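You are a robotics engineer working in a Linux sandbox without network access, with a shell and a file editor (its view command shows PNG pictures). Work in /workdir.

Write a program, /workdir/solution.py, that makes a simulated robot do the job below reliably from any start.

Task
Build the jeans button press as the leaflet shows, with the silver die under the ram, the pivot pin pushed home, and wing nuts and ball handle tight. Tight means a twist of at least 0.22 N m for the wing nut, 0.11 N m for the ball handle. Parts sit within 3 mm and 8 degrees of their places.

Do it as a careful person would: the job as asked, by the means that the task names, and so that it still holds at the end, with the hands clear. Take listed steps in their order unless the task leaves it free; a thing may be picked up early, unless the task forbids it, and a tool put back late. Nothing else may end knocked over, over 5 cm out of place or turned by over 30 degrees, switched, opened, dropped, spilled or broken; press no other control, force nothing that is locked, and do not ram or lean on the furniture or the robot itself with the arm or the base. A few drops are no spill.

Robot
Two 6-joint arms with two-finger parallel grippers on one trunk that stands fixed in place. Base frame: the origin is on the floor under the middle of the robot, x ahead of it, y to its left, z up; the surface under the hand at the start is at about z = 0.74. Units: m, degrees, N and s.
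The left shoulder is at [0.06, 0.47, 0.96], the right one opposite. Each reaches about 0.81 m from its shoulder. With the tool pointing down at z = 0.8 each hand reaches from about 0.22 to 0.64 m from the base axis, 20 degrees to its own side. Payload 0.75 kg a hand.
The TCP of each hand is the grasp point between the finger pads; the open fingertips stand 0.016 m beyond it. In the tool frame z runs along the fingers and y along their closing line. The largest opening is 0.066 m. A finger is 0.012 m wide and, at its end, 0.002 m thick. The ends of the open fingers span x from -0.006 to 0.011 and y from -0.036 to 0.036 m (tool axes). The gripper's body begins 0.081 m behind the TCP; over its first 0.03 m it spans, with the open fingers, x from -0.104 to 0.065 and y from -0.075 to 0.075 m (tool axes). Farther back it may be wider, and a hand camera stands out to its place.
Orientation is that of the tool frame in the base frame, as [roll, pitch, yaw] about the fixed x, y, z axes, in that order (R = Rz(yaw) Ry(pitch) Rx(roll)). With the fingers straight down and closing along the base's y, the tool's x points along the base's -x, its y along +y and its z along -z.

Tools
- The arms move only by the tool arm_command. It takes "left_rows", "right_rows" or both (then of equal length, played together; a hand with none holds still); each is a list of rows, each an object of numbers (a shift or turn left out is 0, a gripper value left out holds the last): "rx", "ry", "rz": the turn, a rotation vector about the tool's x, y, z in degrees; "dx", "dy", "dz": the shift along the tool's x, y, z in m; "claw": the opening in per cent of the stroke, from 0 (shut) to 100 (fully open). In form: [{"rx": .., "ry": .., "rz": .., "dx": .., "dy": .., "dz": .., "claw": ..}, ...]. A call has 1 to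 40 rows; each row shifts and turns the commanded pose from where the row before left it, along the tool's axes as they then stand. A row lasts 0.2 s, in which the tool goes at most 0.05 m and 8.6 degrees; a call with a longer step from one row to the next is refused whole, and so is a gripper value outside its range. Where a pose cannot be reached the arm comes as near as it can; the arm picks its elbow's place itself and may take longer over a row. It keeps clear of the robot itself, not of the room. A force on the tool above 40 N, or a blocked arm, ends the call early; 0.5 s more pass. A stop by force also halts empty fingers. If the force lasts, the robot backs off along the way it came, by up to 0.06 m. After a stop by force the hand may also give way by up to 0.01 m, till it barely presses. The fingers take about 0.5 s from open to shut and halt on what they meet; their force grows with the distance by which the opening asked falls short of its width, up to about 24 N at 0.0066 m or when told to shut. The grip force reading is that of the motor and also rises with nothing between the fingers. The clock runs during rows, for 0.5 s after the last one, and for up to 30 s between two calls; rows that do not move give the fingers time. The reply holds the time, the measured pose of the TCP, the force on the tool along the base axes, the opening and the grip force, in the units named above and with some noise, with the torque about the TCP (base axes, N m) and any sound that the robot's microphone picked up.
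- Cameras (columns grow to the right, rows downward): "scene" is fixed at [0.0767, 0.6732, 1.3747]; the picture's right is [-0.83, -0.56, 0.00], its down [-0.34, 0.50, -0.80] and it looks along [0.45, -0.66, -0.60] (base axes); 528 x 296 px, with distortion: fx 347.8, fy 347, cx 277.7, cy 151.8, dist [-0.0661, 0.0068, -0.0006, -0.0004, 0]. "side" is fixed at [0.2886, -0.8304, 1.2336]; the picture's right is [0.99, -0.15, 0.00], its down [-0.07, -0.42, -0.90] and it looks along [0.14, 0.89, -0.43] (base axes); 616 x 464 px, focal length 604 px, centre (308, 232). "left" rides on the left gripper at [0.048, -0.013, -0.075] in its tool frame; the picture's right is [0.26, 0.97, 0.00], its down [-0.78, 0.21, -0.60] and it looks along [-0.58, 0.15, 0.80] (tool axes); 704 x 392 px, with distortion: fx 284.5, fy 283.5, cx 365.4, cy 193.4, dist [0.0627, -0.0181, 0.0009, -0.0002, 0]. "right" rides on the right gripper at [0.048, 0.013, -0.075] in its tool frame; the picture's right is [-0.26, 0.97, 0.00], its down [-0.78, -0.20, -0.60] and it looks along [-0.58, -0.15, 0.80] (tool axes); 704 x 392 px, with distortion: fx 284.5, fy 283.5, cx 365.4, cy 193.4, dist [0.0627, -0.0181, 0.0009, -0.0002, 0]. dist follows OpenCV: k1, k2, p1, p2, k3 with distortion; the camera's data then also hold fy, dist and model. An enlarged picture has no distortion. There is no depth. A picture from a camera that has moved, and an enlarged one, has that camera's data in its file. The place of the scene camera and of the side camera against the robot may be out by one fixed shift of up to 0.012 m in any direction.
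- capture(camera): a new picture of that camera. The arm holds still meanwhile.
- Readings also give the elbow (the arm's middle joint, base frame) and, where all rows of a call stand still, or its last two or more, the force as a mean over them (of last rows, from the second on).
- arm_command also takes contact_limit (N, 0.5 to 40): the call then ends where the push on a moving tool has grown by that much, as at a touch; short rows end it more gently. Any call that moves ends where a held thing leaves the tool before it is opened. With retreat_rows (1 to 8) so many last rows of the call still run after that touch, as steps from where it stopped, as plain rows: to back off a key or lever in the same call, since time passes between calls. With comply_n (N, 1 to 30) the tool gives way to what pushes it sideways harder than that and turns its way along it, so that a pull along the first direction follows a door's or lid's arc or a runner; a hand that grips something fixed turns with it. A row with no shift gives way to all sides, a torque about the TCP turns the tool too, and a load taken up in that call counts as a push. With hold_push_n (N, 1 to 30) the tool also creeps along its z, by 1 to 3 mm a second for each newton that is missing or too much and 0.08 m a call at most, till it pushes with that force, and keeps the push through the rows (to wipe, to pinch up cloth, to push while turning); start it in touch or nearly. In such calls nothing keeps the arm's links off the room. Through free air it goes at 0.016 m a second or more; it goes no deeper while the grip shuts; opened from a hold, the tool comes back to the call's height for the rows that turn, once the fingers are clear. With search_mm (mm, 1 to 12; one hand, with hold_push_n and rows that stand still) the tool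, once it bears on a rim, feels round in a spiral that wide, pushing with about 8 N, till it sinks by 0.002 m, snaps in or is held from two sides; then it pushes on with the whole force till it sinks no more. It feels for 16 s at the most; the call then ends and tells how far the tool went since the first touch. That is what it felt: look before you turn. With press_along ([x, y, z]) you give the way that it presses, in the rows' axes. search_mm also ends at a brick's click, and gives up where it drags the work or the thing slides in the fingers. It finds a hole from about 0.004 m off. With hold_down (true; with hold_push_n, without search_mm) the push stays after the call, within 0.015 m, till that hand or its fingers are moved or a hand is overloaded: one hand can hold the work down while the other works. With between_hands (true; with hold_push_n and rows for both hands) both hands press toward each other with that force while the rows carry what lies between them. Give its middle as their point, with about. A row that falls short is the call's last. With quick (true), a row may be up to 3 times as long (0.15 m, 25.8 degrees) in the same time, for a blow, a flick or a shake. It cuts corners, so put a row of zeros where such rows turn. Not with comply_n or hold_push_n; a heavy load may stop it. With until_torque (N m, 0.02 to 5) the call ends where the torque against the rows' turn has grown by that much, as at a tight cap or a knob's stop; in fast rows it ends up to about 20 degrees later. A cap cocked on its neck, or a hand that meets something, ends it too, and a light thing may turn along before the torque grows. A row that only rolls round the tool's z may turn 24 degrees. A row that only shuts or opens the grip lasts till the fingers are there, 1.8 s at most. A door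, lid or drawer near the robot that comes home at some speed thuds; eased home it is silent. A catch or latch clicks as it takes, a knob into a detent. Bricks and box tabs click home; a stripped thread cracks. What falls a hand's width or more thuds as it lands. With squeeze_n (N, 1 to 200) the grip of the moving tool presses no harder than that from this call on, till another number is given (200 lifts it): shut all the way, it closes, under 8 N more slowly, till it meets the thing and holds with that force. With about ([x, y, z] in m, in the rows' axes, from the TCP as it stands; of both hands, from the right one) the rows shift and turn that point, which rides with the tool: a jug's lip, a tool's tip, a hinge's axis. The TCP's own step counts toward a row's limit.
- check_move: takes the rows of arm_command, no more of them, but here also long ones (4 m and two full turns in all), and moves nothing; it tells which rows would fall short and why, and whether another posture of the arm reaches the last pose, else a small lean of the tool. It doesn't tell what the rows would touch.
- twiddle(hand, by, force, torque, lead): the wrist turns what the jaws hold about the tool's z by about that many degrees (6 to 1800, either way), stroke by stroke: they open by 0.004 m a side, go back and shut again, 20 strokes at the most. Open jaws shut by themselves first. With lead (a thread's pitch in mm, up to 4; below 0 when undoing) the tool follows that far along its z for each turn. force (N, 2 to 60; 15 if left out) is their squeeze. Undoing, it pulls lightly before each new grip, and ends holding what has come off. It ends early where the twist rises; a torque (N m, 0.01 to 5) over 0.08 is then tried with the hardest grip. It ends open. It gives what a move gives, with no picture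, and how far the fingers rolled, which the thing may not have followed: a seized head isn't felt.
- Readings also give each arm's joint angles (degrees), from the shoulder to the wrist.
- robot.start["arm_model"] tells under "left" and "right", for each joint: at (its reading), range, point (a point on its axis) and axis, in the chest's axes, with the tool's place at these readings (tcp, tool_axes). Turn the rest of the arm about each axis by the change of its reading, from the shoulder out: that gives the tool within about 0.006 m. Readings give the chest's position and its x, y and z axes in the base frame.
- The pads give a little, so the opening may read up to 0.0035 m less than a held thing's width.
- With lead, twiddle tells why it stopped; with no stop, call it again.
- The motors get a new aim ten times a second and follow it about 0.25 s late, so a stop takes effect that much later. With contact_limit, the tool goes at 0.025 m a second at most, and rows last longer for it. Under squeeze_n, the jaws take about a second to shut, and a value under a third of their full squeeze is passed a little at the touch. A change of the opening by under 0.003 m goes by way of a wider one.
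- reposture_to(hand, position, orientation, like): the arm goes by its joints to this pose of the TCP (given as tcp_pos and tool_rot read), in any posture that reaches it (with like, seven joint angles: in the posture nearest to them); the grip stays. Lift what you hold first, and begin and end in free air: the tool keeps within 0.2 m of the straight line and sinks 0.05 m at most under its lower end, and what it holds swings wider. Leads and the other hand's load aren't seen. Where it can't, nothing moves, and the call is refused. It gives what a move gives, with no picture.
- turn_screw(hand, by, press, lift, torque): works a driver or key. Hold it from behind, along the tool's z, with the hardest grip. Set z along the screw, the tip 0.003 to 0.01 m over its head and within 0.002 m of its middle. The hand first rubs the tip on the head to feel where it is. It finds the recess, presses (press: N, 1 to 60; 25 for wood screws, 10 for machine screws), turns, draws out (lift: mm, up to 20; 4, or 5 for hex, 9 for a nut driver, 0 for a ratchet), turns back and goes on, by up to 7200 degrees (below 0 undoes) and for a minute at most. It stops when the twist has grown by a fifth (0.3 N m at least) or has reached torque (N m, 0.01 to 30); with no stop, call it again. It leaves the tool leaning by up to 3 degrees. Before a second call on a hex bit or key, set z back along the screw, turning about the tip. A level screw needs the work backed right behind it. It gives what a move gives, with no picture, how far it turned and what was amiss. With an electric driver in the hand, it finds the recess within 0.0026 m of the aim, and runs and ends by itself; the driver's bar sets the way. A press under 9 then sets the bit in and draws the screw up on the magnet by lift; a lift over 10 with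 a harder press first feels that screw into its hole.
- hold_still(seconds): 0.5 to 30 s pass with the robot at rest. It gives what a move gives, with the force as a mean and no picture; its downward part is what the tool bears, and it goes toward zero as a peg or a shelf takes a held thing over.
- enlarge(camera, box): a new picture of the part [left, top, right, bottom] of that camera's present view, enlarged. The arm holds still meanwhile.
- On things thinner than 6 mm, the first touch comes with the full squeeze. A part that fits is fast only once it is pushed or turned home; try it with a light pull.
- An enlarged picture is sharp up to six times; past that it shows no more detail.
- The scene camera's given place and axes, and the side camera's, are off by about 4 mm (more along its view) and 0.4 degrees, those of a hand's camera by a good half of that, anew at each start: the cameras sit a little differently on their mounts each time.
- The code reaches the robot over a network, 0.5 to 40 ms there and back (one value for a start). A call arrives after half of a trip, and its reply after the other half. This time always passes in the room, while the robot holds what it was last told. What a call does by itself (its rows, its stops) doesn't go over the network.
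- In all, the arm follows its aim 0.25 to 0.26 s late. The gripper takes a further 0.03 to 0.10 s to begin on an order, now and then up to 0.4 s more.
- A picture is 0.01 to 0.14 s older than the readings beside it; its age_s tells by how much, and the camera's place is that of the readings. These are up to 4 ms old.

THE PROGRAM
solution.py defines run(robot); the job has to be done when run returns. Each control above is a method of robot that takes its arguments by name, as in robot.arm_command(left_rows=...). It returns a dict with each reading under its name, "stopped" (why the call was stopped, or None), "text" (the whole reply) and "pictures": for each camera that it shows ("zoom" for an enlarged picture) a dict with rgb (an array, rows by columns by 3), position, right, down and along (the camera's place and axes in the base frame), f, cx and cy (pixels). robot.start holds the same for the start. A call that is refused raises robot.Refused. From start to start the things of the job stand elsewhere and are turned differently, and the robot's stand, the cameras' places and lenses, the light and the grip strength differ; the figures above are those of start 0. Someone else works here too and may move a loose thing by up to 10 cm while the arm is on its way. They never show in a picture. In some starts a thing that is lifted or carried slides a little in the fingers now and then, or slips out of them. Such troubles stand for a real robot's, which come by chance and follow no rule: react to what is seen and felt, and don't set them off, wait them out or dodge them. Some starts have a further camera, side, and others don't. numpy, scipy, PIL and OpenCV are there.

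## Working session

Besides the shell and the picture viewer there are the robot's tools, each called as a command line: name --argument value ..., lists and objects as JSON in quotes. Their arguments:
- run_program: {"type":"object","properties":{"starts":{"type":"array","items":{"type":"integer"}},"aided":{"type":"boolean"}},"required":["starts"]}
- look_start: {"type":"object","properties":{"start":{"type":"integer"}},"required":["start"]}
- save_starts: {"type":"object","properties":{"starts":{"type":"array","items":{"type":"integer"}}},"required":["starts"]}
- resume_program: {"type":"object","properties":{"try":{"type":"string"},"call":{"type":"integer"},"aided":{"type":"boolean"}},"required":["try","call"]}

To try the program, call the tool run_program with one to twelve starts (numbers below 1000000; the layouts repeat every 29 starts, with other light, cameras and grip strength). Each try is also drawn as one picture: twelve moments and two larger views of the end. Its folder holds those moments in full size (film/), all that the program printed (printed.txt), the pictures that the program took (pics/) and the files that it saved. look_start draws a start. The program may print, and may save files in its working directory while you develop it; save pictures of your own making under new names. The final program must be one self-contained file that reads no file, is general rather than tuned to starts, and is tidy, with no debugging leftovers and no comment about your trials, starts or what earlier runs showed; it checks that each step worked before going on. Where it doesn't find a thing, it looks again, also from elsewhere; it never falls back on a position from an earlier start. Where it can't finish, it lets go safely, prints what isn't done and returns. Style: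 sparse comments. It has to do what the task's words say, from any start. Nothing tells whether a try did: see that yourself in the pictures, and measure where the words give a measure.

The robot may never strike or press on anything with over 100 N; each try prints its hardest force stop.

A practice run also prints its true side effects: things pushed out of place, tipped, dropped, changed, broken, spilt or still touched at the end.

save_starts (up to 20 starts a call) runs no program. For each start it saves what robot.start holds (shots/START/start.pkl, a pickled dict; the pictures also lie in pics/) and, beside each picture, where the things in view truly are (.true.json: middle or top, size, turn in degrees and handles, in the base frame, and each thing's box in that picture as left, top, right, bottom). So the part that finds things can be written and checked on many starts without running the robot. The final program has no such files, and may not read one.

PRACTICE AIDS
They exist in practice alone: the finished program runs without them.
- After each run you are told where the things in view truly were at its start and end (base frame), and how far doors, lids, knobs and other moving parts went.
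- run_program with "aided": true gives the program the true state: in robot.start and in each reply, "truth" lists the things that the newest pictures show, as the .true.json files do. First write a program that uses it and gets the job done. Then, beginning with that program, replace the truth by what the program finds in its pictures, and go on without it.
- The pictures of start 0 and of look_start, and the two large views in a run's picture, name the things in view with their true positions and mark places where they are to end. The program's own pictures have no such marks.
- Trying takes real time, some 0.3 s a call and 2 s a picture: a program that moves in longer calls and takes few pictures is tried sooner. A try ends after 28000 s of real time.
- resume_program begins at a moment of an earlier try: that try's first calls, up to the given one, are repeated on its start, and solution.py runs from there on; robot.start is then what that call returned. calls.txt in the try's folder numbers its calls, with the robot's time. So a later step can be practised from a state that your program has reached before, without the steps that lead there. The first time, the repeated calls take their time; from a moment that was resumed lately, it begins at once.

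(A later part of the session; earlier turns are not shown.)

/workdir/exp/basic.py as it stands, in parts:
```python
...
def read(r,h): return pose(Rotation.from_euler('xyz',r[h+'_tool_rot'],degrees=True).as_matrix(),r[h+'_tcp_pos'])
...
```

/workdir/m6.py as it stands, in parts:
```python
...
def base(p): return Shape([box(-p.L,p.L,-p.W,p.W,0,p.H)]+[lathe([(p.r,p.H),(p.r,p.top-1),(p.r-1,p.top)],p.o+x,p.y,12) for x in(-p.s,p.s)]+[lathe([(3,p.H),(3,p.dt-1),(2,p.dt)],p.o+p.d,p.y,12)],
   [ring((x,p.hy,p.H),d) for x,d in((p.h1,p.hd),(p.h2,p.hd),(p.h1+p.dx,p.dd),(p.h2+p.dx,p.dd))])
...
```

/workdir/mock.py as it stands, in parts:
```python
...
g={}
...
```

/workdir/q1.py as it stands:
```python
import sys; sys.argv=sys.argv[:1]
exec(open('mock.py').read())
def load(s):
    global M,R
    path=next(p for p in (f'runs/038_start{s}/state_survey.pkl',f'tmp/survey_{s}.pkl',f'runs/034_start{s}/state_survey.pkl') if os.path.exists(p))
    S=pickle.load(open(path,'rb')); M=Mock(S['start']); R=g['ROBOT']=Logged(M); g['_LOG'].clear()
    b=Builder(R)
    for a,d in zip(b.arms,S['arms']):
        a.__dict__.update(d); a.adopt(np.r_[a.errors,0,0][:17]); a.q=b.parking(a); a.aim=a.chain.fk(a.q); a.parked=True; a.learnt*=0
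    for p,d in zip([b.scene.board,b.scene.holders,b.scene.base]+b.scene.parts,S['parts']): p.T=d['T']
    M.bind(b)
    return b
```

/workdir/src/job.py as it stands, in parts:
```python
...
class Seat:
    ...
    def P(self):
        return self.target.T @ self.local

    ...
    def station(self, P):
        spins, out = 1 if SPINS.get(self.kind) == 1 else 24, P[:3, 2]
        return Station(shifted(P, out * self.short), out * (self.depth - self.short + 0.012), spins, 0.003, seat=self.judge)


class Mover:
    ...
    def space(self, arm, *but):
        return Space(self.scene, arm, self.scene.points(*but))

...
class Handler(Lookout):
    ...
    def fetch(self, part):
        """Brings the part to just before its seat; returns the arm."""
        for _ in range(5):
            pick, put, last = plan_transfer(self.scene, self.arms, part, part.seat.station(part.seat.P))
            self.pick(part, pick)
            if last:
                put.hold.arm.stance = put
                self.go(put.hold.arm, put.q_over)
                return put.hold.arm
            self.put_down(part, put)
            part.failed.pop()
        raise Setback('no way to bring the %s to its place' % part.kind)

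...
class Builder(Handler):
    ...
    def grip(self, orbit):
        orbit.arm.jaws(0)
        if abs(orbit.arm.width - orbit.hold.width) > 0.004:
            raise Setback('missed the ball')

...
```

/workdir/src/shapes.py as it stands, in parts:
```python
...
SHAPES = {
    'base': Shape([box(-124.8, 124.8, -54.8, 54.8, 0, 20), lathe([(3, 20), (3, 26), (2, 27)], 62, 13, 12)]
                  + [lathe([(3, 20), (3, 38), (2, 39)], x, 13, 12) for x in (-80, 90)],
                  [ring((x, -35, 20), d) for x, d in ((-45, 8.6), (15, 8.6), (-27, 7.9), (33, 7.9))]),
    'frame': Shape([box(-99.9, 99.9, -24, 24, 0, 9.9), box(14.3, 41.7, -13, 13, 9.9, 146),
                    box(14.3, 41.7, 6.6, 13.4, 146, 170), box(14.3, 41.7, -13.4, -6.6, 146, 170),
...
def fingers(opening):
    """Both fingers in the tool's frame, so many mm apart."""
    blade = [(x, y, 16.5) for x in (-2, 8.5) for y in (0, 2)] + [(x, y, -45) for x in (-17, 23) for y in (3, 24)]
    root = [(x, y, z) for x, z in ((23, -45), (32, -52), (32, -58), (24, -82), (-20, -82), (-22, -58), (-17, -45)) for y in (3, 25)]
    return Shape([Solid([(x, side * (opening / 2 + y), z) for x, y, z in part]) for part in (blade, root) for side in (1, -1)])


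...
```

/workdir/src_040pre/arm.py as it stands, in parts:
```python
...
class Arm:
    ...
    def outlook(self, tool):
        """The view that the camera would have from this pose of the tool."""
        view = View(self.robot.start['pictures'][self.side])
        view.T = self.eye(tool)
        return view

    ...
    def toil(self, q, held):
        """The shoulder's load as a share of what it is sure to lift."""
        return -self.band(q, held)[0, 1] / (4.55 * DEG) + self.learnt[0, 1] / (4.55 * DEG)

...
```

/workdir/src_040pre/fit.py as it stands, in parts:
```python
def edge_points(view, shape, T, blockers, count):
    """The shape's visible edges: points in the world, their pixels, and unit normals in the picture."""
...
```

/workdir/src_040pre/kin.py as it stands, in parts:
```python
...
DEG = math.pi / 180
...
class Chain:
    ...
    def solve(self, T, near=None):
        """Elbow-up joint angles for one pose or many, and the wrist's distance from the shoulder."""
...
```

```bash
cd /workdir && cat src/arm.py
```

```text
MASS = {'frame': (0.55, (0.009, 0, 0.055)), 'ram': (0.1, (0, 0, 0.05)), 'lever': (0.12, (0.01, 0, 0.01))}
TIP = np.array([0.0032, 0, 0.0165])


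class Setback(Exception):
    """A step did not work and has to be taken up again."""


class Halted(Setback):
    """A move was ended early by the robot."""


class Parted(Halted):
    """A move was ended because the fingers came away from something that they only touched."""


def weights(across, tilt, way=UP, along=None, twist=None):
    """Weights for a shift and a turn that matter from so many mm and degrees on, across and along a way."""
    A, W = np.outer(way, way), np.zeros((6, 6))
    W[:3, :3] = ((np.eye(3) - A) / across + A / (along or across)) * 1000
    W[3:, 3:] = ((np.eye(3) - np.outer(UP, UP)) / tilt + np.outer(UP, UP) / (twist or tilt)) / DEG
    return W


class Arm:
    """One arm: its calibration against the board, and moves that allow for the joints' friction.

    The world's frame is the board's: its top is at BOARD_Z and its grid lines lie at multiples of GRID.
    """

    STICK = np.radians([0.2, 0.28, 0.35, 0.45, 0.35, 0.45])
    SPREAD = np.r_[np.full(6, 1.6 * DEG), np.full(3, 0.5 * DEG), np.full(3, 0.003), 0.1, 0.1, 0.005, 0.5 * DEG, 0.5 * DEG]

    def __init__(self, robot, side):
        self.robot, self.side = robot, side
        self.sign = 1 if side == 'left' else -1
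        start = robot.start
        self.chain = Chain(np.round(np.add(start['arm_model'][side]['point'][1], start['chest position']), 3))
        self.take(start)
        self.aim = self.told
        self.lens = inv(self.told) @ View(start['pictures'][side]).told
        self.bias = np.zeros(6)
        self.adopt(np.zeros(17))
        self.sightings, self.tip, self.grey = [], TIP, np.full(3, 110.0)
        self.learnt = np.zeros((2, 6))
        self.held = self.hold = self.stance = None
        self.in_step = self.parked = False

    def take(self, reply):
        side = self.side
        self.told = pose(Rotation.from_euler('xyz', reply[side + '_tool_rot'], degrees=True).as_matrix(), reply[side + '_tcp_pos'])
        q = np.radians(np.delete(reply[side + '_joint angles'], 2)) * [-self.sign, 1, 1, -self.sign, 1, -self.sign]
        T, axes, points = self.chain.frames(q)
        J = np.vstack([np.cross(axes, T[:3, 3] - points).T * 14, axes.T, np.eye(6)])
        miss = np.r_[(self.told[:3, 3] - T[:3, 3]) * 14, rotvec(self.told[:3, :3] @ T[:3, :3].T), np.zeros(6)]
        self.q = q + np.linalg.lstsq(J, miss, rcond=None)[0]
        self.width = reply[side + '_gripper_width']
        self.torque = np.array(reply[side + '_ft_torque'])

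    def adopt(self, errors):
        """Takes these errors of the joints' zeros, the camera's turn and shift, and the arm's own shift and tilt."""
        self.errors = errors
        self.mount = pose(rot(errors[6:9]), errors[9:12])
        self.stand = shifted(turned(np.eye(4), self.chain.shoulder, np.r_[errors[15:], 0]), errors[12:15])

    def fk(self, q):
        return self.stand @ self.chain.fk(q + self.errors[:6])

    def solve(self, T, near=None):
        """Joint readings for one pose or many, the stretch of the arm, and how far the joints are from their limits."""
        q, stretch = self.chain.solve(inv(self.stand) @ T, near)
        q = q - self.errors[:6]
        return q, stretch, np.minimum(q - Chain.LOW, Chain.HIGH - q).min(-1)

    def ik(self, T, near=None, reach=0.6, margin=0.0):
        q, stretch, spare = self.solve(T, near)
        return q if 0.15 < stretch < reach and spare > margin else None

    @property
    def heavy(self):
        return bool(self.held) and self.held[0].kind == 'frame'

    @property
    def twist(self):
        """The torque with which the tool rolls clockwise about its own axis."""
        return -self.torque @ self.told[:3, 2]

    @property
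    def tool(self):
        return self.fk(self.q)

    def camera(self, q, told):
        return self.fk(q) @ self.mount @ inv(self.chain.fk(q)) @ nudge(told, -self.bias)

    def eye(self, tool):
        return tool @ self.mount @ self.lens

    def facing(self, point, distance, yaw, slant, spin=0.0):
        """The tool's pose at which its camera sees the point above the fingers, looking toward yaw."""
        ray = rot_z(yaw) @ [math.sin(slant), 0, -math.cos(slant)]
        right = rot(ray * spin) @ rot_z(yaw)[:, 1]
        R = np.column_stack([right, np.cross(ray, right), ray]) @ rot([-0.38, 0, 0])
        return pose(R, point - ray * distance) @ inv(self.eye(np.eye(4)))

    def _seen(self, picture):
        view = View(picture)
        view.arm, view.q = self, self.q
        view.fingers = fingers(round(self.width * 1000))
        return self.locate(view)

    def locate(self, view):
        view.T = self.camera(view.q, view.told)
        view.tool = view.T @ inv(self.eye(np.eye(4)))
        view.blockers, view.grey = [(view.fingers, view.tool, 0.0005)], self.grey
        return view

    def look(self):
        return self._seen(self.robot.capture(camera=self.side)['pictures'][self.side])

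    def outlook(self, tool):
        """The view that the camera would have from this pose of the tool."""
        view = View(self.robot.start['pictures'][self.side])
        view.T = self.eye(tool)
        return view

    def zoom(self, points, border=0.008):
        """An enlarged picture of these points, or None if they are out of view."""
        whole = self.outlook(self.tool)
        px = whole.project(points)
        if not whole.inside(px).any():
            return None
        size = np.array([whole.w, whole.h])
        rim = border * whole.f[0] / np.linalg.norm(np.mean(points, 0) - whole.T[:3, 3])
        low, high = np.maximum(px.min(0) - rim, 0), np.minimum(px.max(0) + rim, size)
        half = size / 2 * np.clip(np.max((high - low) / size), 1 / 5, 1)
        centre = np.clip((low + high) / 2, half, size - half)
        return self.enlarged([*(centre - half), *(centre + half)])

    def enlarged(self, box):
        return self._seen(self.robot.enlarge(camera=self.side, box=[float(v) for v in box])['pictures']['zoom'])

    def _misses(self, errors):
        """How far the fingertips and the camera's poses are from where these errors put them."""
        self.adopt(errors)
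        misses = [np.r_[TIP - apply(self.mount, self.tip), 0, 0, 0]]
        for q, told, T, _ in self.sightings:
            C = self.camera(q, told)
            misses.append(np.r_[T[:3, 3] - C[:3, 3], rotvec(T[:3, :3] @ C[:3, :3].T)])
        return np.array(misses)

    def _solve(self, rounds, blur=0.0):
        """Fits the arm's errors to the sightings; blur is the further doubt about their place along the board."""
        errors = self.errors
        slopes = (self._misses(errors)[..., None] - np.stack([self._misses(errors + d * 1e-5) for d in np.eye(len(errors))], -1)) * 1e5
        noises = [np.eye(6) * 0.00025 ** 2] + [noise + np.diag([blur ** 2] * 2 + [0] * 4) for *_, noise in self.sightings]
        for gate in rounds:
            H, pull = np.diag(self.SPREAD ** -2), -errors / self.SPREAD ** 2
            misses = self._misses(errors)
            misses[1:, :2] = (misses[1:, :2] + GRID / 2) % GRID - GRID / 2
            for miss, noise, J in zip(misses, noises, slopes):
                W = np.linalg.inv(noise)
                W = W / (1 + miss @ W @ miss / gate)
                H, pull = H + J.T @ W @ J, pull + J.T @ W @ miss
            errors = errors + np.linalg.solve(H, pull)
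        self.adopt(errors)

    def shift(self, x, y):
        self.adopt(self.errors + np.r_[np.zeros(12), x, y, 0, 0, 0])

    def sight(self, view):
        """Notes where the board's grid puts the camera of this picture."""
        found = fit_grid(view, view.T)
        if found is not None:
            noise = 6 * np.linalg.inv(found[1] + np.eye(6)) + np.diag([0.0003] * 3 + [0.06 * DEG] * 3) ** 2
            self.sightings.append((view.q, view.told, found[0], noise))
        return found is not None

    def calibrate(self, views):
        """Works out the arm's errors, up to whole squares, from pictures of the board made with open fingers."""
        self.gauge_lens(views)
        if sum(self.sight(view) for view in views) < 5:
            raise Setback('the board is not to be seen')
        self._solve((1e5, 1e3, 100, 30), blur=1.0)
        phases = np.exp(2j * np.pi / GRID * self._misses(self.errors)[1:, :2])
        self.shift(*np.angle(phases.sum(0)) * GRID / (2 * np.pi))
        self._solve((30, 30), blur=0.003)
        self._solve((100, 30, 30))
        self._solve((30, 30))
        self.grey = np.median(np.vstack([ground_colours(view) for view in views if not view.dist.any()]), 0)

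    def gauge_lens(self, views):
        """Takes the camera's place on the hand, and the bias of its readings, from pictures made at rest."""
        due = [self.chain.fk(view.q) @ self.lens for view in views]
        A = np.vstack([np.hstack([T[:3, :3], np.eye(3)]) for T in due] + [0.3 * np.eye(6)])
        misses = [np.column_stack([view.told[:3, 3] - T[:3, 3], rotvec(view.told[:3, :3] @ T[:3, :3].T)]) for view, T in zip(views, due)]
        x = np.linalg.lstsq(A, np.vstack(misses + [np.zeros((6, 2))]), rcond=None)[0]
        self.lens, self.bias = self.lens @ pose(rot(x[:3, 1]), x[:3, 0]), x[3:].T.ravel()
        mounted = [copy.copy(view) for view in views if not view.dist.any()]
        for view in mounted:
            view.T, view.blockers = self.lens, []
        self.tip = apply(fit_shape(mounted, fingers(66.5), np.eye(4), leeway(4, 0.4), 0.005, pivot=TIP)[0], TIP)

    def turned_to(self, limb, R, near):
        """The joint angles with this waist, shoulder and elbow at which the tool's axes are R, or None."""
        T = self.fk(np.r_[limb, 0, 0, 0])
        return self.ik(pose(R, T[:3, 3] + (R[:, 2] - T[:3, 2]) * Chain.HAND), near, 0.605)

    def toil(self, q, held):
        """The shoulder's load as a share of what it is sure to lift."""
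        return -self.band(q, held)[0, 1] / (4.55 * DEG) + self.learnt[0, 1] / (4.55 * DEG)

    def band(self, q, held=None):
        """How far the aim must lead each joint to turn it backward and forward."""
        T, axes, points = self.chain.frames(q)
        out = np.cross(axes[1], UP)
        elbow, wrist, tip = (np.array([points[2], points[3], T[:3, 3]]) - points[0]) @ out
        weight = 4.7 * elbow + 5.5 * (wrist - elbow) + 1.3 * (tip - wrist)
        sag = np.zeros(6)
        if held or self.held:
            kind, G = held or (self.held[0].kind, self.held[1])
            mass, centre = MASS.get(kind, (0.02, (0, 0, 0)))
            sag = np.sum(np.cross(apply(T @ G, centre) - points, UP * 9.8 * mass) * axes, 1)
        edges = np.radians([[-0.13, -weight, -0.55, 0, -0.25, -0.1], [0.13, 0.45 - 0.35 * weight, -0.05, 0, 0.05, 0.1]])
        return edges + sag / [[1e9, 74, 170, 32, 75, 15], [1e9, 210, 280, 32, 75, 15]] + self.learnt

    def order(self, aim):
        """Gives the motors these angles; for short ways only."""
        self.aim = self.chain.fk(aim)
        like = np.insert(np.degrees(aim) * [-self.sign, 1, 1, -self.sign, 1, -self.sign], 2, 0)
        try:
            self._call(self.robot.reposture_to, hand=self.side, position=self.aim[:3, 3].tolist(), like=like.tolist(),
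                       orientation=Rotation.from_matrix(self.aim[:3, :3]).as_euler('xyz', degrees=True).tolist())
        except Parted:
            self.order(aim)
        self.in_step = True

    def resync(self):
        self.order(self.q + self.band(self.q).mean(0))

    def _call(self, control, **arguments):
        try:
            reply = control(**arguments)
            self.take(reply)
            reason = reply['stopped']
        except self.robot.Refused as refusal:
            reason = 'refused: %s' % refusal
        if reason:
            self.aim, self.in_step = self.chain.fk(self.q + self.band(self.q).mean(0)), False
            raise (Parted if 'left the tool' in reason and not self.held else Halted)(reason)

    def _send(self, rows, **options):
        for first in range(0, len(rows), 40):
            self._call(self.robot.arm_command, **{self.side + '_rows': rows[first:first + 40]}, **options)

    def _rows_to(self, q, longest):
        start, goal, rows = self.aim, self.chain.fk(q), []
        count = 1 + int(max(np.linalg.norm(goal[:3, 3] - start[:3, 3]) / 0.048, angle_between(start, goal) / longest))
        for k in range(count):
            T = between(start, goal, (k + 1) / count)
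            step = inv(self.aim) @ T
            rows.append(dict(zip(('dx', 'dy', 'dz', 'rx', 'ry', 'rz'), np.r_[step[:3, 3], np.degrees(rotvec(step[:3, :3]))].tolist())))
            self.aim = T
        return rows

    def drive(self, path, pace=0.03, free=True, rest=False, opening=None, corners=False, **options):
        """Follows joint waypoints at pace m a row. In free air the friction is learnt; rest takes the strain off at the end."""
        if not self.in_step:
            self.resync()
        first = last = self.q
        way, rows, longest = np.full(6, 0.5), [], (25 if options.get('quick') else 8.4) * DEG
        if 'until_torque' in options:
            # The first row tells about which axis the torque is felt.
            rows, self.aim = [{'rz': 2.5}], self.aim @ pose(rot_z(2.5 * DEG))
        for goal in path:
            A, B = self.chain.fk(last), self.chain.fk(goal)
            turn = max(angle_between(A, B), np.abs(goal - last).max() * 0.7)
            count = 1 + int(max(np.linalg.norm(B[:3, 3] - A[:3, 3]) / pace, turn / min(0.9 * longest, pace * 5)))
            before, way = way, np.where(np.abs(goal - last) > 0.02 * DEG, goal > last, way)
            for k in range(0 if corners or before[1] == 0.5 else 1, count + 1):
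                q = last + (goal - last) * k / count
                low, high = self.band(q)
                rows += self._rows_to(q + low + (high - low) * way, longest)
            first, last = last, goal
        rows += [{}]
        if rest:
            rows += self._rows_to(last + (low + high) / 2, longest)
        if opening is not None:
            rows[0]['claw'] = min(100.0, 100 * opening / STROKE)
        try:
            self._send(rows, **options)
        except Parted:
            if 'until_torque' in options:
                raise
            nearest = int(np.argmin(np.abs(np.array(path) - self.q).max(1)))
            return self.drive(path[nearest:], pace, False, rest, opening, corners, **options)
        if free:
            self._learn(first, last, way, 0.3 if rest else 0.6)

    def _learn(self, first, goal, way, gain):
        T, axes, points = self.chain.frames(self.q)
        short = goal - self.q
        short[:3] = np.linalg.solve(np.cross(axes, T[:3, 3] - points)[:3].T, self.chain.fk(goal)[:3, 3] - T[:3, 3])
        short = np.clip(short, -0.8 * DEG, 0.8 * DEG)
        self.learnt[:, 3:] += 0.12 * short[3:] * (abs(goal[4]) > 0.4)
        for j in range(3):
            if way[j] != 0.5:
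                self.learnt[int(way[j]), j] += short[j] * gain * (1 if abs(goal[j] - first[j]) > 0.2 * DEG else 0.5)

    def line(self, T, start=None, q=None):
        """Joint waypoints of a straight way to T, or None."""
        start, q = (self.tool, self.q) if start is None else (start, q)
        count = 1 + int(max(np.linalg.norm(T[:3, 3] - start[:3, 3]) / 0.012, angle_between(start, T) / (6 * DEG)))
        path = []
        for k in range(count):
            before, q = q, self.ik(between(start, T, (k + 1) / count), q, 0.604, -1.5 * DEG)
            if q is None or np.abs(q - before).max() > 0.6:
                return None
            path.append(q)
        return path

    def slide(self, T, **options):
        path = self.line(T)
        if path is None:
            raise Halted('out of reach')
        self.drive(path, **options)

    def reaching(self, point, goal, roll):
        """Joint angles with this roll that bring a point of the tool to a nearby goal, mostly by the wrist and without the shoulder."""
        q, shares = np.r_[self.q[:5], roll], np.array([0.25, 0, 0.5, 1, 1, 0])
        for _ in range(3):
            T, axes, points = self.chain.frames(q)
            J = np.cross(axes, apply(T, point) - points).T * shares
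            q = q + shares * (J.T @ np.linalg.solve(J @ J.T + 1e-4 * np.eye(3), goal - apply(self.fk(q), point)))
        return q

    def levers(self, point, q=None):
        """How a point of the tool shifts and turns with each joint."""
        T, axes, points = self.chain.frames(self.q if q is None else q)
        return np.vstack([np.cross(axes, apply(T, point) - points).T, axes.T])

    def fitted(self, T, point, joints):
        """The joint angles that bring a point of the tool to its place in T by these joints alone; the tool may lean."""
        q, care = self.q.copy(), weights(0.2, 2, twist=0.2)
        for _ in range(5):
            A = (care @ self.levers(point, q))[:, joints]
            q[joints] += np.linalg.solve(A.T @ A + np.eye(len(joints)) / (15 * DEG) ** 2, A.T @ care @ np.r_[self.miss(T, point, q)])
        return q

    def ease(self, change, resting):
        """Shifts the joints' aims and gives them time to creep there, while one joint rests."""
        aim = self.chain.solve(self.aim, self.q)[0] + change
        aim[resting] = self.q[resting] + self.band(self.q)[:, resting].mean()
        self.order(aim)
        self._call(self.robot.hold_still, seconds=1)

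    def step(self, change, free=True, keep=0.5):
        """Turns the joints a little; keep is the share of their last shortfall that is still pushed for."""
        before, (low, high) = self.q, self.band(self.q)
        aim, sign = self.chain.solve(self.aim, before)[0], np.sign(change) * (np.abs(change) > 0.02 * DEG)
        edge = np.where(sign > 0, high, low)
        lead = change + keep * sign * np.maximum(sign * (aim - before - edge), 0)
        aim = np.where(sign == 0, aim, before + edge + lead)
        self.order(aim)
        left = (lead - self.q + before) * sign
        moved = (self.q - before) * sign > 0.4 * self.STICK
        gain = free * np.where(moved, 0.35, 0.3 * (left > self.STICK)) * np.abs(sign)
        self.learnt[(sign > 0).astype(int), np.arange(6)] += gain * sign * np.clip(left, -0.6 * DEG, 0.6 * DEG)

    def nudge(self, shift, turn, point, weights, free=True, keep=0.5):
        """Shifts and turns the tool a little about a point, with the joints whose sticking matters least."""
        A, wanted = weights @ self.levers(point), weights @ np.r_[shift, turn]
        lag = self.chain.solve(self.aim, self.q)[0] - self.q
        low, high = self.band(self.q)
        options = []
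        for moving in itertools.product((0, 1), (0, 1), (0, 1), (0, 1), (0, 1), (1,)):
            B = A * moving
            change = np.linalg.solve(B.T @ B + np.eye(6) / (3 * DEG) ** 2, B.T @ wanted)
            slack = np.maximum(np.where(change > 0, high - lag, lag - low), 0)
            doubt = (0.3 * self.STICK) ** 2 + (0.12 * slack) ** 2 + (self.heavy and change[1] < 0) * np.eye(6)[1]
            options.append((np.sum((B @ change - wanted) ** 2) + np.sum(B * B, 0) @ doubt, change))
        self.step(min(options[1:], key=lambda option: option[0])[1], free, keep)

    def miss(self, T, point, q=None):
        """The shift of a point of the tool, and the turn, that would bring it to T."""
        now = self.fk(self.q if q is None else q)
        return apply(T, point) - apply(now, point), rotvec(T[:3, :3] @ now[:3, :3].T)

    def settle(self, T, within=0.001, point=(0.003, 0, 0.012), tries=8):
        """Corrects till the given point of the tool is that near its place in T."""
        for _ in range(tries):
            shift, turn = self.miss(T, point)
            if np.linalg.norm(shift) < within:
                return True
            self.nudge(shift * min(1, 0.008 / np.linalg.norm(shift)), turn, point, weights(0.5, 0.8))
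        return False

    def jaws(self, opening, squeeze=200):
        self._send([{'claw': min(100.0, 100 * opening / STROKE)}], squeeze_n=squeeze)
```

```bash
cd /workdir && export OMP_NUM_THREADS=1 && cat mock.py | head -60; ls tmp/survey_*; ls runs | tail -30 | tr '\n' ' '
```

```text
"""flow + planning check without physics or pictures: python mock.py starts"""
from tools import *
import time, traceback
np.set_printoptions(precision=1,suppress=True,legacy='1.25')
g={}
for n in 'kin cam shapes fit arm scene plan find job devlog'.split(): exec(compile(open(f'src/{n}.py').read(),f'src/{n}.py','exec'),g)
globals().update({k:v for k,v in g.items() if not k.startswith('__')})
FAIL=eval(os.environ.get('FAIL','{}'))   # name -> set of call counts that fail
COUNT={}
def failing(name):
    COUNT[name]=COUNT.get(name,0)+1
    return COUNT[name] in FAIL.get(name,()) or RATE and RNG.random()<RATE.get(name,0)
RATE=eval(os.environ.get('RATE','{}')); RNG=np.random.default_rng(int(os.environ.get('SEED',0)))
class Refused(Exception): pass
class Mock:
    Refused=Refused
    def __init__(s,start): s.start=start; s.clock=0; s.expect=0; s.torque=0; s.pics=0; s.short=0.02
    def bind(s,b):
        s.b=b; s.st={a.side:dict(a=a,q=a.q.copy(),cmd=a.aim.copy(),w=a.width) for a in b.arms}
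    def goto(s,st,T):
        a=st['a']; aim=a.chain.solve(T,st['q'])[0]; low,high=a.band(st['q'])-a.learnt
        st['q']=np.clip(st['q'],aim-high,aim-low); st['cmd']=T
    def reply(s,stopped=None):
        r=dict(stopped=stopped,text='',pictures={},clock=s.clock)
        for side,st in s.st.items():
            a=st['a']; T=a.chain.fk(st['q'])
            r[side+'_tcp_pos']=T[:3,3]; r[side+'_tool_rot']=Rotation.from_matrix(T[:3,:3]).as_euler('xyz',degrees=True)
            r[side+'_joint angles']=np.insert(np.degrees(st['q'])*[-a.sign,1,1,-a.sign,1,-a.sign],2,0)
            r[side+'_gripper_width']=st['w']; r[side+'_ft_torque']=-T[:3,2]*s.torque
        return r
    def arm_command(s,left_rows=None,right_rows=None,**kw):
        st=s.st['left' if left_rows else 'right']; rows=left_rows or right_rows
        assert 1<=len(rows)<=40
        for k,r in enumerate(rows):
            if s.torque and kw.get('until_torque') and k>len(rows)/3: return s.reply('torque')
            d=[r.get(k,0) for k in ('dx','dy','dz')]; v=np.radians([r.get(k,0) for k in ('rx','ry','rz')]); m=3 if kw.get('quick') else 1
            assert np.linalg.norm(d)<=0.05*m and np.linalg.norm(v)<=8.6*DEG*m,(r,kw)
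            s.goto(st,st['cmd']@pose(rot(v),d))
            if 'claw' in r:
                assert 0<=r['claw']<=100
                st['w']=r['claw']/100*STROKE
                if r['claw']==0: st['w']=s.expect
                if abs(st['w']-0.039)<1e-6: st['w']=0.0464; s.short=0
        s.clock+=0.2*len(rows)+0.5
        if len(rows)>1 and failing('halt'): return s.reply('force')
        if len(rows)>1 and st['a'].held and failing('slip'): st['w']=s.expect=0; return s.reply('the held thing left the tool')
        return s.reply()
    def reposture_to(s,hand,position,orientation,like):
        s.goto(s.st[hand],pose(Rotation.from_euler('xyz',orientation,degrees=True).as_matrix(),position)); s.clock+=0.7
        return s.reply()
    def hold_still(s,seconds):
        s.clock+=seconds; return s.reply()
    def capture(s,camera,box=None):
        st=s.st[camera]; a=st['a']; T=nudge(a.chain.fk(st['q'])@a.lens,a.bias); p=dict(s.start['pictures'][camera]); s.pics+=1
        p.update(position=T[:3,3],right=T[:3,0],down=T[:3,1],along=T[:3,2])
        return dict(text='',pictures={camera:p,'zoom':p})
    enlarge=capture
def fake_fit(views,shape,T,*a,**k):
    return T,0.8,200
g['fit_shape']=fake_fit
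tmp/survey_10.pkl
tmp/survey_11.pkl
tmp/survey_13.pkl
tmp/survey_14.pkl
tmp/survey_15.pkl
tmp/survey_17.pkl
tmp/survey_18.pkl
tmp/survey_5.pkl
tmp/survey_6.pkl
tmp/survey_7.pkl
tmp/survey_8.pkl
tmp/survey_9.pkl
035_start6 035_start7 035_start8 035_start9 036_start0 037_start0 038_start0 038_start1 038_start10 038_start13 038_start15 038_start17 038_start2 038_start5 038_start6 038_start7 038_start8 038_start9 039_start290 039_start291 039_start293 039_start295 039_start297 039_start298 039_start300 039_start302 039_start303 039_start305 039_start306 039_start309 
```

```bash
cd /workdir && cat src/scene.py
```

```text
X, Y, Z = (1, 0, 0), (0, 1, 0), (0, 0, 1)
# Where a part is gripped: centre, closing axis, width, how far the fingertips reach past the centre (mm), and a price.
GRIPS = {
    'frame': [((28, 0, 129), X, 27.4, 13, 0), ((22, 0, 129), Y, 26, 13, 0.4)],
    'washer': [((0, 0, 1), Y, 18, 3.5, 0), ((0, 0, 1), Y, 18, 0.5, 3)],
    'wing nut': [((0, 0, 12.5), X, 33.6, 5, 0), ((0, 0, 7), Y, 14, 3, 0), ((0, 0, 7), (1, 2, 0), 14, 3, 2), ((0, 0, 7), (-1, 2, 0), 14, 3, 2)],
    'silver die': [((0, 0, 19.5), Y, 22, 5, 0)],
    'brass die': [((0, 0, 19.5), Y, 18, 5, 0)],
    'black die': [((0, 0, 19.5), Y, 18, 5, 0)],
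    'spring': [((0, 0, 17), Y, 18.4, 5, 0)],
    'ram': [((0, 0, 80), Y, 22, 6, 0)],
    'lever': [((10, 0, 12), Y, 11.6, 5.5, 0), ((10, 0, 9.3), Z, 18.6, 3, 1)],
    'pin': [((0, 0, 41), Y, 17, 4.5, 0)],
    'ball': [((0, 0, 21.5), Y, 32, 7, 0)],
}
# The ways a part can rest on the table, as turns about its x and y, and before these about its z (degrees).
RESTS = {
    'frame': [(0, 0), (85, 0), (-85, 0)],
    'washer': [(0, 0)],
    'wing nut': [(0, 0), (121, 0), (180, 0), (90, 0, 12), (90, 0, -12)],
    'silver die': [(0, 0), (0, 90), (0, 180)],
    'brass die': [(0, 0), (0, 90), (0, 180)],
    'black die': [(0, 0), (0, 90), (0, 180)],
    'spring': [(0, 0), (0, 90)],
    'ram': [(0, 0), (0, 86), (0, 180)],
    'lever': [(0, 0), (90, 0), (-90, 0)],
    'pin': [(90, 0), (180, 0)],
    'ball': [(0, 0), (0, 69), (0, 180)],
}
# The ways a part may be put down between two grips, and their prices.
PAUSES = {
    'frame': [((0, 0), 0)], 'washer': [((0, 0), 3)], 'wing nut': [((0, 0), 0), ((121, 0), 3), ((38, 0), 2)],
    'silver die': [((0, 0), 1), ((0, 90), 1)], 'brass die': [((0, 0), 1), ((0, 90), 1)], 'black die': [((0, 0), 1), ((0, 90), 1)],
    'spring': [((0, 0), 0), ((0, 90), 2)], 'ram': [((0, 86), 0)], 'lever': [((0, 0), 0), ((90, 0), 2), ((-90, 0), 2)],
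    'pin': [((90, 0), 0)], 'ball': [((0, 0), 0), ((0, 69), 3)],
}
# Patches of the board (cm from its middle), in each of which the freest spot is a place to put things down.
CELLS = (((-17, -14, -11), (-8, -4, 0, 4), (7, 9, 11), (13, 15)),
         ((-29, -26, -23), (-20, -17, -14), (-11, -8, -5), (-2, 0, 2), (5, 8, 11), (14, 17, 20), (23, 26, 29)))
SPINS = {'frame': 1, 'lever': 1, 'wing nut': 2}
LIFT = 0.03


def lattice(centre, half, step, z=BOARD_Z):
    xs, ys = (np.arange(-h, h + step / 2, step) + c for c, h in zip(centre, np.broadcast_to(half, 2)))
    return np.stack(np.meshgrid(xs, ys, z, indexing='ij'), -1).reshape(-1, 3)


def lying(kind, way, yaw):
    """The pose of a part that rests in this way with its middle over the origin."""
    shape, R = SHAPES[kind], rot_z(yaw) @ rot(np.radians([*way[:2], 0])) @ rot_z(sum(way[2:]) * DEG)
    return pose(R, -np.r_[(R @ shape.middle)[:2], (shape.corners @ R[2]).min()])


def rolls(kind, T):
    """Whether this is a wing nut on the side of its hub."""
    return kind == 'wing nut' and abs(T[2, 2]) < 0.25


def play(kind, T, shift):
    """The leeway of a part that rests as in T, within so many mm."""
    tilt = 1.5 if kind in ('frame', 'ram', 'pin') else 0.5
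    return leeway((shift, shift, 0.3 + tilt / 2), 6 if rolls(kind, T) else (tilt, tilt, 8))


class Part:
    def __init__(self, kind, T=None):
        self.kind, self.shape, self.T = kind, SHAPES[kind], T
        self.built = self.doubtful = self.snug = False
        self.seat, self.failed, self.forks, self.turns = None, [], [], 0.0

    @property
    def centre(self):
        return apply(self.T, self.shape.middle)

    @property
    def height(self):
        """How far it is above its seat."""
        return self.T[2, 3] - self.seat.P[2, 3]


class Scene:
    def __init__(self):
        self.board, self.holders, self.base = Part('board'), Part('holders'), Part('base')
        self.parts = [Part(kind) for kind in ('frame', 'washer', 'washer', 'wing nut', 'wing nut', 'silver die', 'brass die',
                                              'black die', 'spring', 'ram', 'lever', 'pin', 'ball')]
        self.frame, self.lever, self.pin = self.parts[0], self.parts[10], self.parts[11]
        self.letdowns = []

    def things(self, *but):
        return [p for p in [self.holders, self.base] + self.parts if p.T is not None and p not in but]

    def doubt(self, part):
        """Notes that a part did not turn out as it was found."""
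        part.doubtful = True
        self.letdowns.append((part.kind, part.centre))

    def points(self, *but):
        """Points all over the things; till the frame is found, also wherever its top may be."""
        P = np.vstack([apply(p.T, p.shape.skin) for p in self.things(*but)])
        if self.frame.T is None:
            P = np.vstack([P, lattice(self.board.T[:2, 3], (0.2, 0.46), 0.02, BOARD_Z + 0.17)])
        return P[P[:, 2] > BOARD_Z + 0.001]

    def move(self, target, T):
        """Gives a thing a new pose, and takes along what is built on it."""
        change, target.T = T @ inv(target.T), T
        for part in self.parts:
            if part.built and part.seat.target is target:
                self.move(part, change @ part.T)

    def hidden(self, point, eye):
        return any(p.shape.hides(apply(inv(p.T), [point]), apply(inv(p.T), eye))[0] for p in self.things())

    def level(self, P, rim=0.0):
        on_board = np.all(np.abs(P[..., :2] - self.board.T[:2, 3]) < np.add((0.21, 0.34), rim), -1)
        return np.where(on_board, BOARD_Z, TABLE_Z)

    def support(self, P):
        """The height of what a thing at these places would lie on."""
        z = self.level(P)
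        for part in [self.holders, self.base] + [self.frame] * self.frame.built:
            local = np.abs(apply(inv(part.T), P)[..., None, :2] - part.shape.decks[:, :2]) < part.shape.decks[:, 2:4]
            z = np.maximum(z, (local.all(-1) * (part.T[2, 3] + part.shape.decks[:, 4])).max(-1))
        return z

    def lattice(self, centre, half, step):
        places = lattice(centre, half, step)
        places[:, 2] = self.support(places)
        return places

    def room(self, P):
        """The least gap between these points and the table, the leaflet behind the board, and the robot's stand."""
        leaflet = self.board.T[0, 3] + 0.222 + 0.45 * (P[:, 2] - TABLE_Z) - P[:, 0]
        return min((P[:, 2] - self.level(P, 0.002)).min(), leaflet.min(), np.maximum(P[:, 0] - 0.205, P[:, 2] - 0.86).min())

    def rest(self, kind, way, yaw, place):
        """The pose of a part that rests with its middle over this place; over an edge it leans."""
        T = shifted(lying(kind, way, yaw), (*place[:2], self.support(place)))
        if kind in MASS:
            P, centre = apply(T, SHAPES[kind].skin), apply(T, MASS[kind][1])
            P = P[P[:, 2] < P[:, 2].min() + 0.001]
            if np.ptp(self.support(P)) > 0.001:
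                A = np.column_stack([np.ones(len(P)), np.cross(P - centre, UP)[:, :2]])
                rise, a, b = linprog([1, 0, 0], -A, P[:, 2] - self.support(P), bounds=[(None, None), (-0.2, 0.2), (-0.2, 0.2)]).x
                T = shifted(turned(T, np.r_[centre[:2], P[:, 2].min()], (a, b, 0)), UP * rise)
        return T


class Space:
    """The free room for one arm, among the given points."""

    def __init__(self, scene, arm, points):
        self.scene, self.arm, self.points = scene, arm, points
        self.high = points[points[:, 2] > 0.82]
        self.palm = palm(-arm.sign)

    def gap(self, T, opening, held=None):
        local = apply(inv(T), self.points)
        local = local[(np.abs(local - (-0.02, 0, -0.11)) < (0.115, 0.1, 0.155)).all(1)]
        gap = 0.025
        for shape, spare, near in ((fingers(round(opening * 1000)), 0, (local[:, 2] > -0.1) & (np.abs(local[:, 0]) < 0.055)),
                                   (self.palm, 0.005, local[:, 2] < -0.045)):
            gap = min(gap, self.scene.room(apply(T, shape.corners)) - spare)
            if near.any():
                gap = min(gap, shape.gap(local[near]).min() - spare)
        if held is not None:
            gap = min(gap, self.gap_of(held[0], T @ held[1]))
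        return gap

    def gap_of(self, shape, T, table=True):
        local = apply(inv(T), self.points)
        local = local[np.abs(local - shape.middle).max(1) < shape.radius + 0.02]
        return min(self.scene.room(apply(T, shape.corners)) if table else 1, shape.gap(local).min() if len(local) else 1)

    def forearm(self, q):
        elbow, wrist = apply(self.arm.stand, self.arm.chain.frames(q)[2][2:4])
        if not len(self.high):
            return 1.0
        share = np.clip((self.high - elbow) @ (wrist - elbow) / 0.09, 0, 1)
        return np.linalg.norm(self.high - elbow - share[:, None] * (wrist - elbow), axis=1).min() - 0.045

    def route(self, start, goal, opening, held=None, margin=0.018):
        """Joint waypoints that keep clear of everything, or None."""
        arm = self.arm

        def gap(q):
            return min(self.gap(arm.fk(q), opening, held), self.forearm(q))

        ends = [(arm.fk(q), min(gap(q), 0.004) - 0.0015) for q in (start, goal)]

        def free(q):
            T = arm.fk(q)
            need = min([margin] + [least + 7 * margin * np.linalg.norm(T[:3, 3] - E[:3, 3]) for E, least in ends])
            return T[0, 3] > 0.17 and T[1, 3] * arm.sign > -0.36 and gap(q) >= need

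        def clear(a, b):
            count = 2 + int(np.abs(b - a) @ (0.7, 0.7, 0.5, 0.25, 0.25, 0.12) / 0.012)
            return all(free(a + (b - a) * k / count) for k in sorted(range(1, count + 1), key=lambda k: -(k & -k)))

        def exits(q):
            T, found = arm.fk(q), []
            ways = [UP, -T[:3, 2]] + [unit(v * (1, 1, 0)) for v in (-T[:3, 2], T[:3, 3] - self.scene.base.centre)]
            for far, way in [(0, UP)] + list(itertools.product((0.04, 0.09), ways)):
                out = arm.ik(shifted(T, way * far), q)
                if out is None or np.abs(out - q).max() > 0.7 or (far and not clear(q, out)):
                    continue
                path = [out] if far else []
                found.append((far, path))
                for k in range(1, 5):
                    higher = out - np.radians([0, 7, 0, 0, 0, 0])
                    if not clear(out, higher):
                        break
                    out = higher
                    found.append((far + 0.06 * k + 0.01, path + [out]))
            return found

        if clear(start, goal):
            return [goal]
        pairs = sorted(itertools.product(exits(start), exits(goal)), key=lambda p: p[0][0] + p[1][0])
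        for (_, out), (_, home) in pairs[:60] + pairs[60::5]:
            if clear((out or [start])[-1], (home or [goal])[-1]):
                return out + home[::-1] + [goal]
        return self.route(start, goal, opening, held, margin / 2) if margin > 0.005 else None

    def carry(self, start, goal, hold, G, toil=0.97):
        """Joint waypoints that bear the frame upright and spare the shoulder, or None."""
        arm, held = self.arm, ('frame', G)
        A, B = arm.fk(start), arm.fk(goal)
        M = B[:3, :3] @ A[:3, :3].T
        yaw = math.atan2(M[1, 0] - M[0, 1], M[0, 0] + M[1, 1])
        ends = [(T, min(self.gap(T, hold.width, (SHAPES['frame'], G)), 0.004) - 0.002) for T in (A, B)]

        def follow(lift, turn):
            up = np.array([0, 0, -lift * DEG])
            limbs, path = [start[:3], start[:3] + up, goal[:3] + up, goal[:3]], [start]
            for leg in range(3):
                count = 1 + int(max(np.abs(limbs[leg + 1] - limbs[leg]).max() / 0.03, (leg == 1) * abs(turn) / 0.07))
                for share in np.arange(1, count + 1) / count:
                    done = np.clip(leg - 1 + share, 0, 1)
                    R = rot_z(turn * done) @ between(A, pose(rot_z(-yaw)) @ B, done)[:3, :3]
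                    q = arm.turned_to(limbs[leg] + (limbs[leg + 1] - limbs[leg]) * share, R, path[-1])
                    if q is None or np.abs(q - path[-1]).max() > 0.35:
                        return None
                    if q[1] < min(start[1] - 0.005, path[-1][1] - 1e-6) and arm.toil(q, held) > toil:
                        return None
                    path.append(q)
            return path[1:] if np.abs(path[-1] - goal).max() < 0.01 else None

        def free(q, margin):
            T = arm.fk(q)
            need = min([margin] + [least + 12 * margin * np.linalg.norm(T[:3, 3] - E[:3, 3]) for E, least in ends])
            return min(self.gap(T, hold.width, (SHAPES['frame'], G)), self.forearm(q)) >= need

        paths = [follow(lift, turn) for lift in (0, 4, 8, 12, 17, 23) for turn in (yaw, yaw - math.copysign(2 * math.pi, yaw))]
        return next((path for margin in (0.024, 0.012) for path in paths[2:] + paths[:2] if path and all(free(q, margin) for q in path)), None)
```

```bash
cd /workdir && export OMP_NUM_THREADS=1 && cat > q3.py <<'EOF'
exec(open('q1.py').read().replace("(f'runs/038_start{s}","(f'runs/039_start{290+s}/state_survey.pkl',f'runs/038_start{s}"))
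import time
for s in eval(os.environ.get('S','[3,12]')):
    b=load(s); part=b.scene.frame; t=time.time()
    for _ in range(3):
        pick,put,last=g['plan_transfer'](b.scene,b.arms,part,part.seat.station(part.seat.P))
        h=pick.hold
        if last:
            st=put; sp=b.space(h.arm,part)
            screens=[(fingers(round(h.width*1000)),st.lifted,0),(SHAPES['frame'],st.lifted@h.G,0)]
            n=len(edge_points(h.arm.outlook(st.lifted),b.scene.base.shape,b.scene.base.T,screens,500)[0])
            print(s,'final',h.arm.side,h.grip[1],round(h.pitch/DEG),h.flip,'visible',n,'toil %.2f'%h.arm.toil(st.q,('frame',h.G)),'stretch %.3f'%h.arm.solve(st.T)[1],'%.0fs'%(time.time()-t)); break
        print(s,'leg',h.arm.side,h.grip[1],round(h.pitch/DEG),h.flip,put.P[:3,3]*1e3)
        part.T=put.P
EOF
S="[3,12,0,1,5,7,8,10,13,15,16,19]" timeout 900 python q3.py 2>&1 | tail -40
```

```text
3 leg right (0, 1, 0) 40 1 [ 580. -110.  746.]
3 final right (0, 1, 0) 70 1 visible 108 toil 1.33 stretch 0.569 8s
12 leg right (1, 0, 0) -30 -1 [ 540. -140.  746.]
12 final right (0, 1, 0) 70 1 visible 112 toil 1.33 stretch 0.575 5s
0 final right (1, 0, 0) 20 1 visible 182 toil 1.19 stretch 0.562 0s
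1 final right (1, 0, 0) 30 1 visible 133 toil 1.18 stretch 0.532 0s
5 final right (1, 0, 0) 20 -1 visible 99 toil 1.07 stretch 0.502 0s
7 final right (0, 1, 0) 40 -1 visible 136 toil 1.24 stretch 0.556 1s
8 leg right (1, 0, 0) -10 1 [ 530. -270.  746.]
8 final right (1, 0, 0) 50 1 visible 110 toil 1.21 stretch 0.546 3s
10 leg right (0, 1, 0) -50 -1 [ 600. -190.  746.]
10 leg right (1, 0, 0) -60 -1 [ 410. -250.  746.]
10 final right (1, 0, 0) 50 1 visible 110 toil 1.21 stretch 0.542 22s
13 leg right (1, 0, 0) 30 1 [ 530. -380.  746.]
13 final right (1, 0, 0) 10 1 visible 189 toil 1.08 stretch 0.524 7s
15 leg right (0, 1, 0) 10 1 [380.  70. 746.]
15 final left (1, 0, 0) 30 1 visible 163 toil 1.09 stretch 0.508 3s
16 final right (1, 0, 0) 10 1 visible 195 toil 1.15 stretch 0.548 0s
19 leg right (1, 0, 0) -30 -1 [ 490. -310.  746.]
19 final right (1, 0, 0) 40 1 visible 121 toil 1.23 stretch 0.556 3s
```

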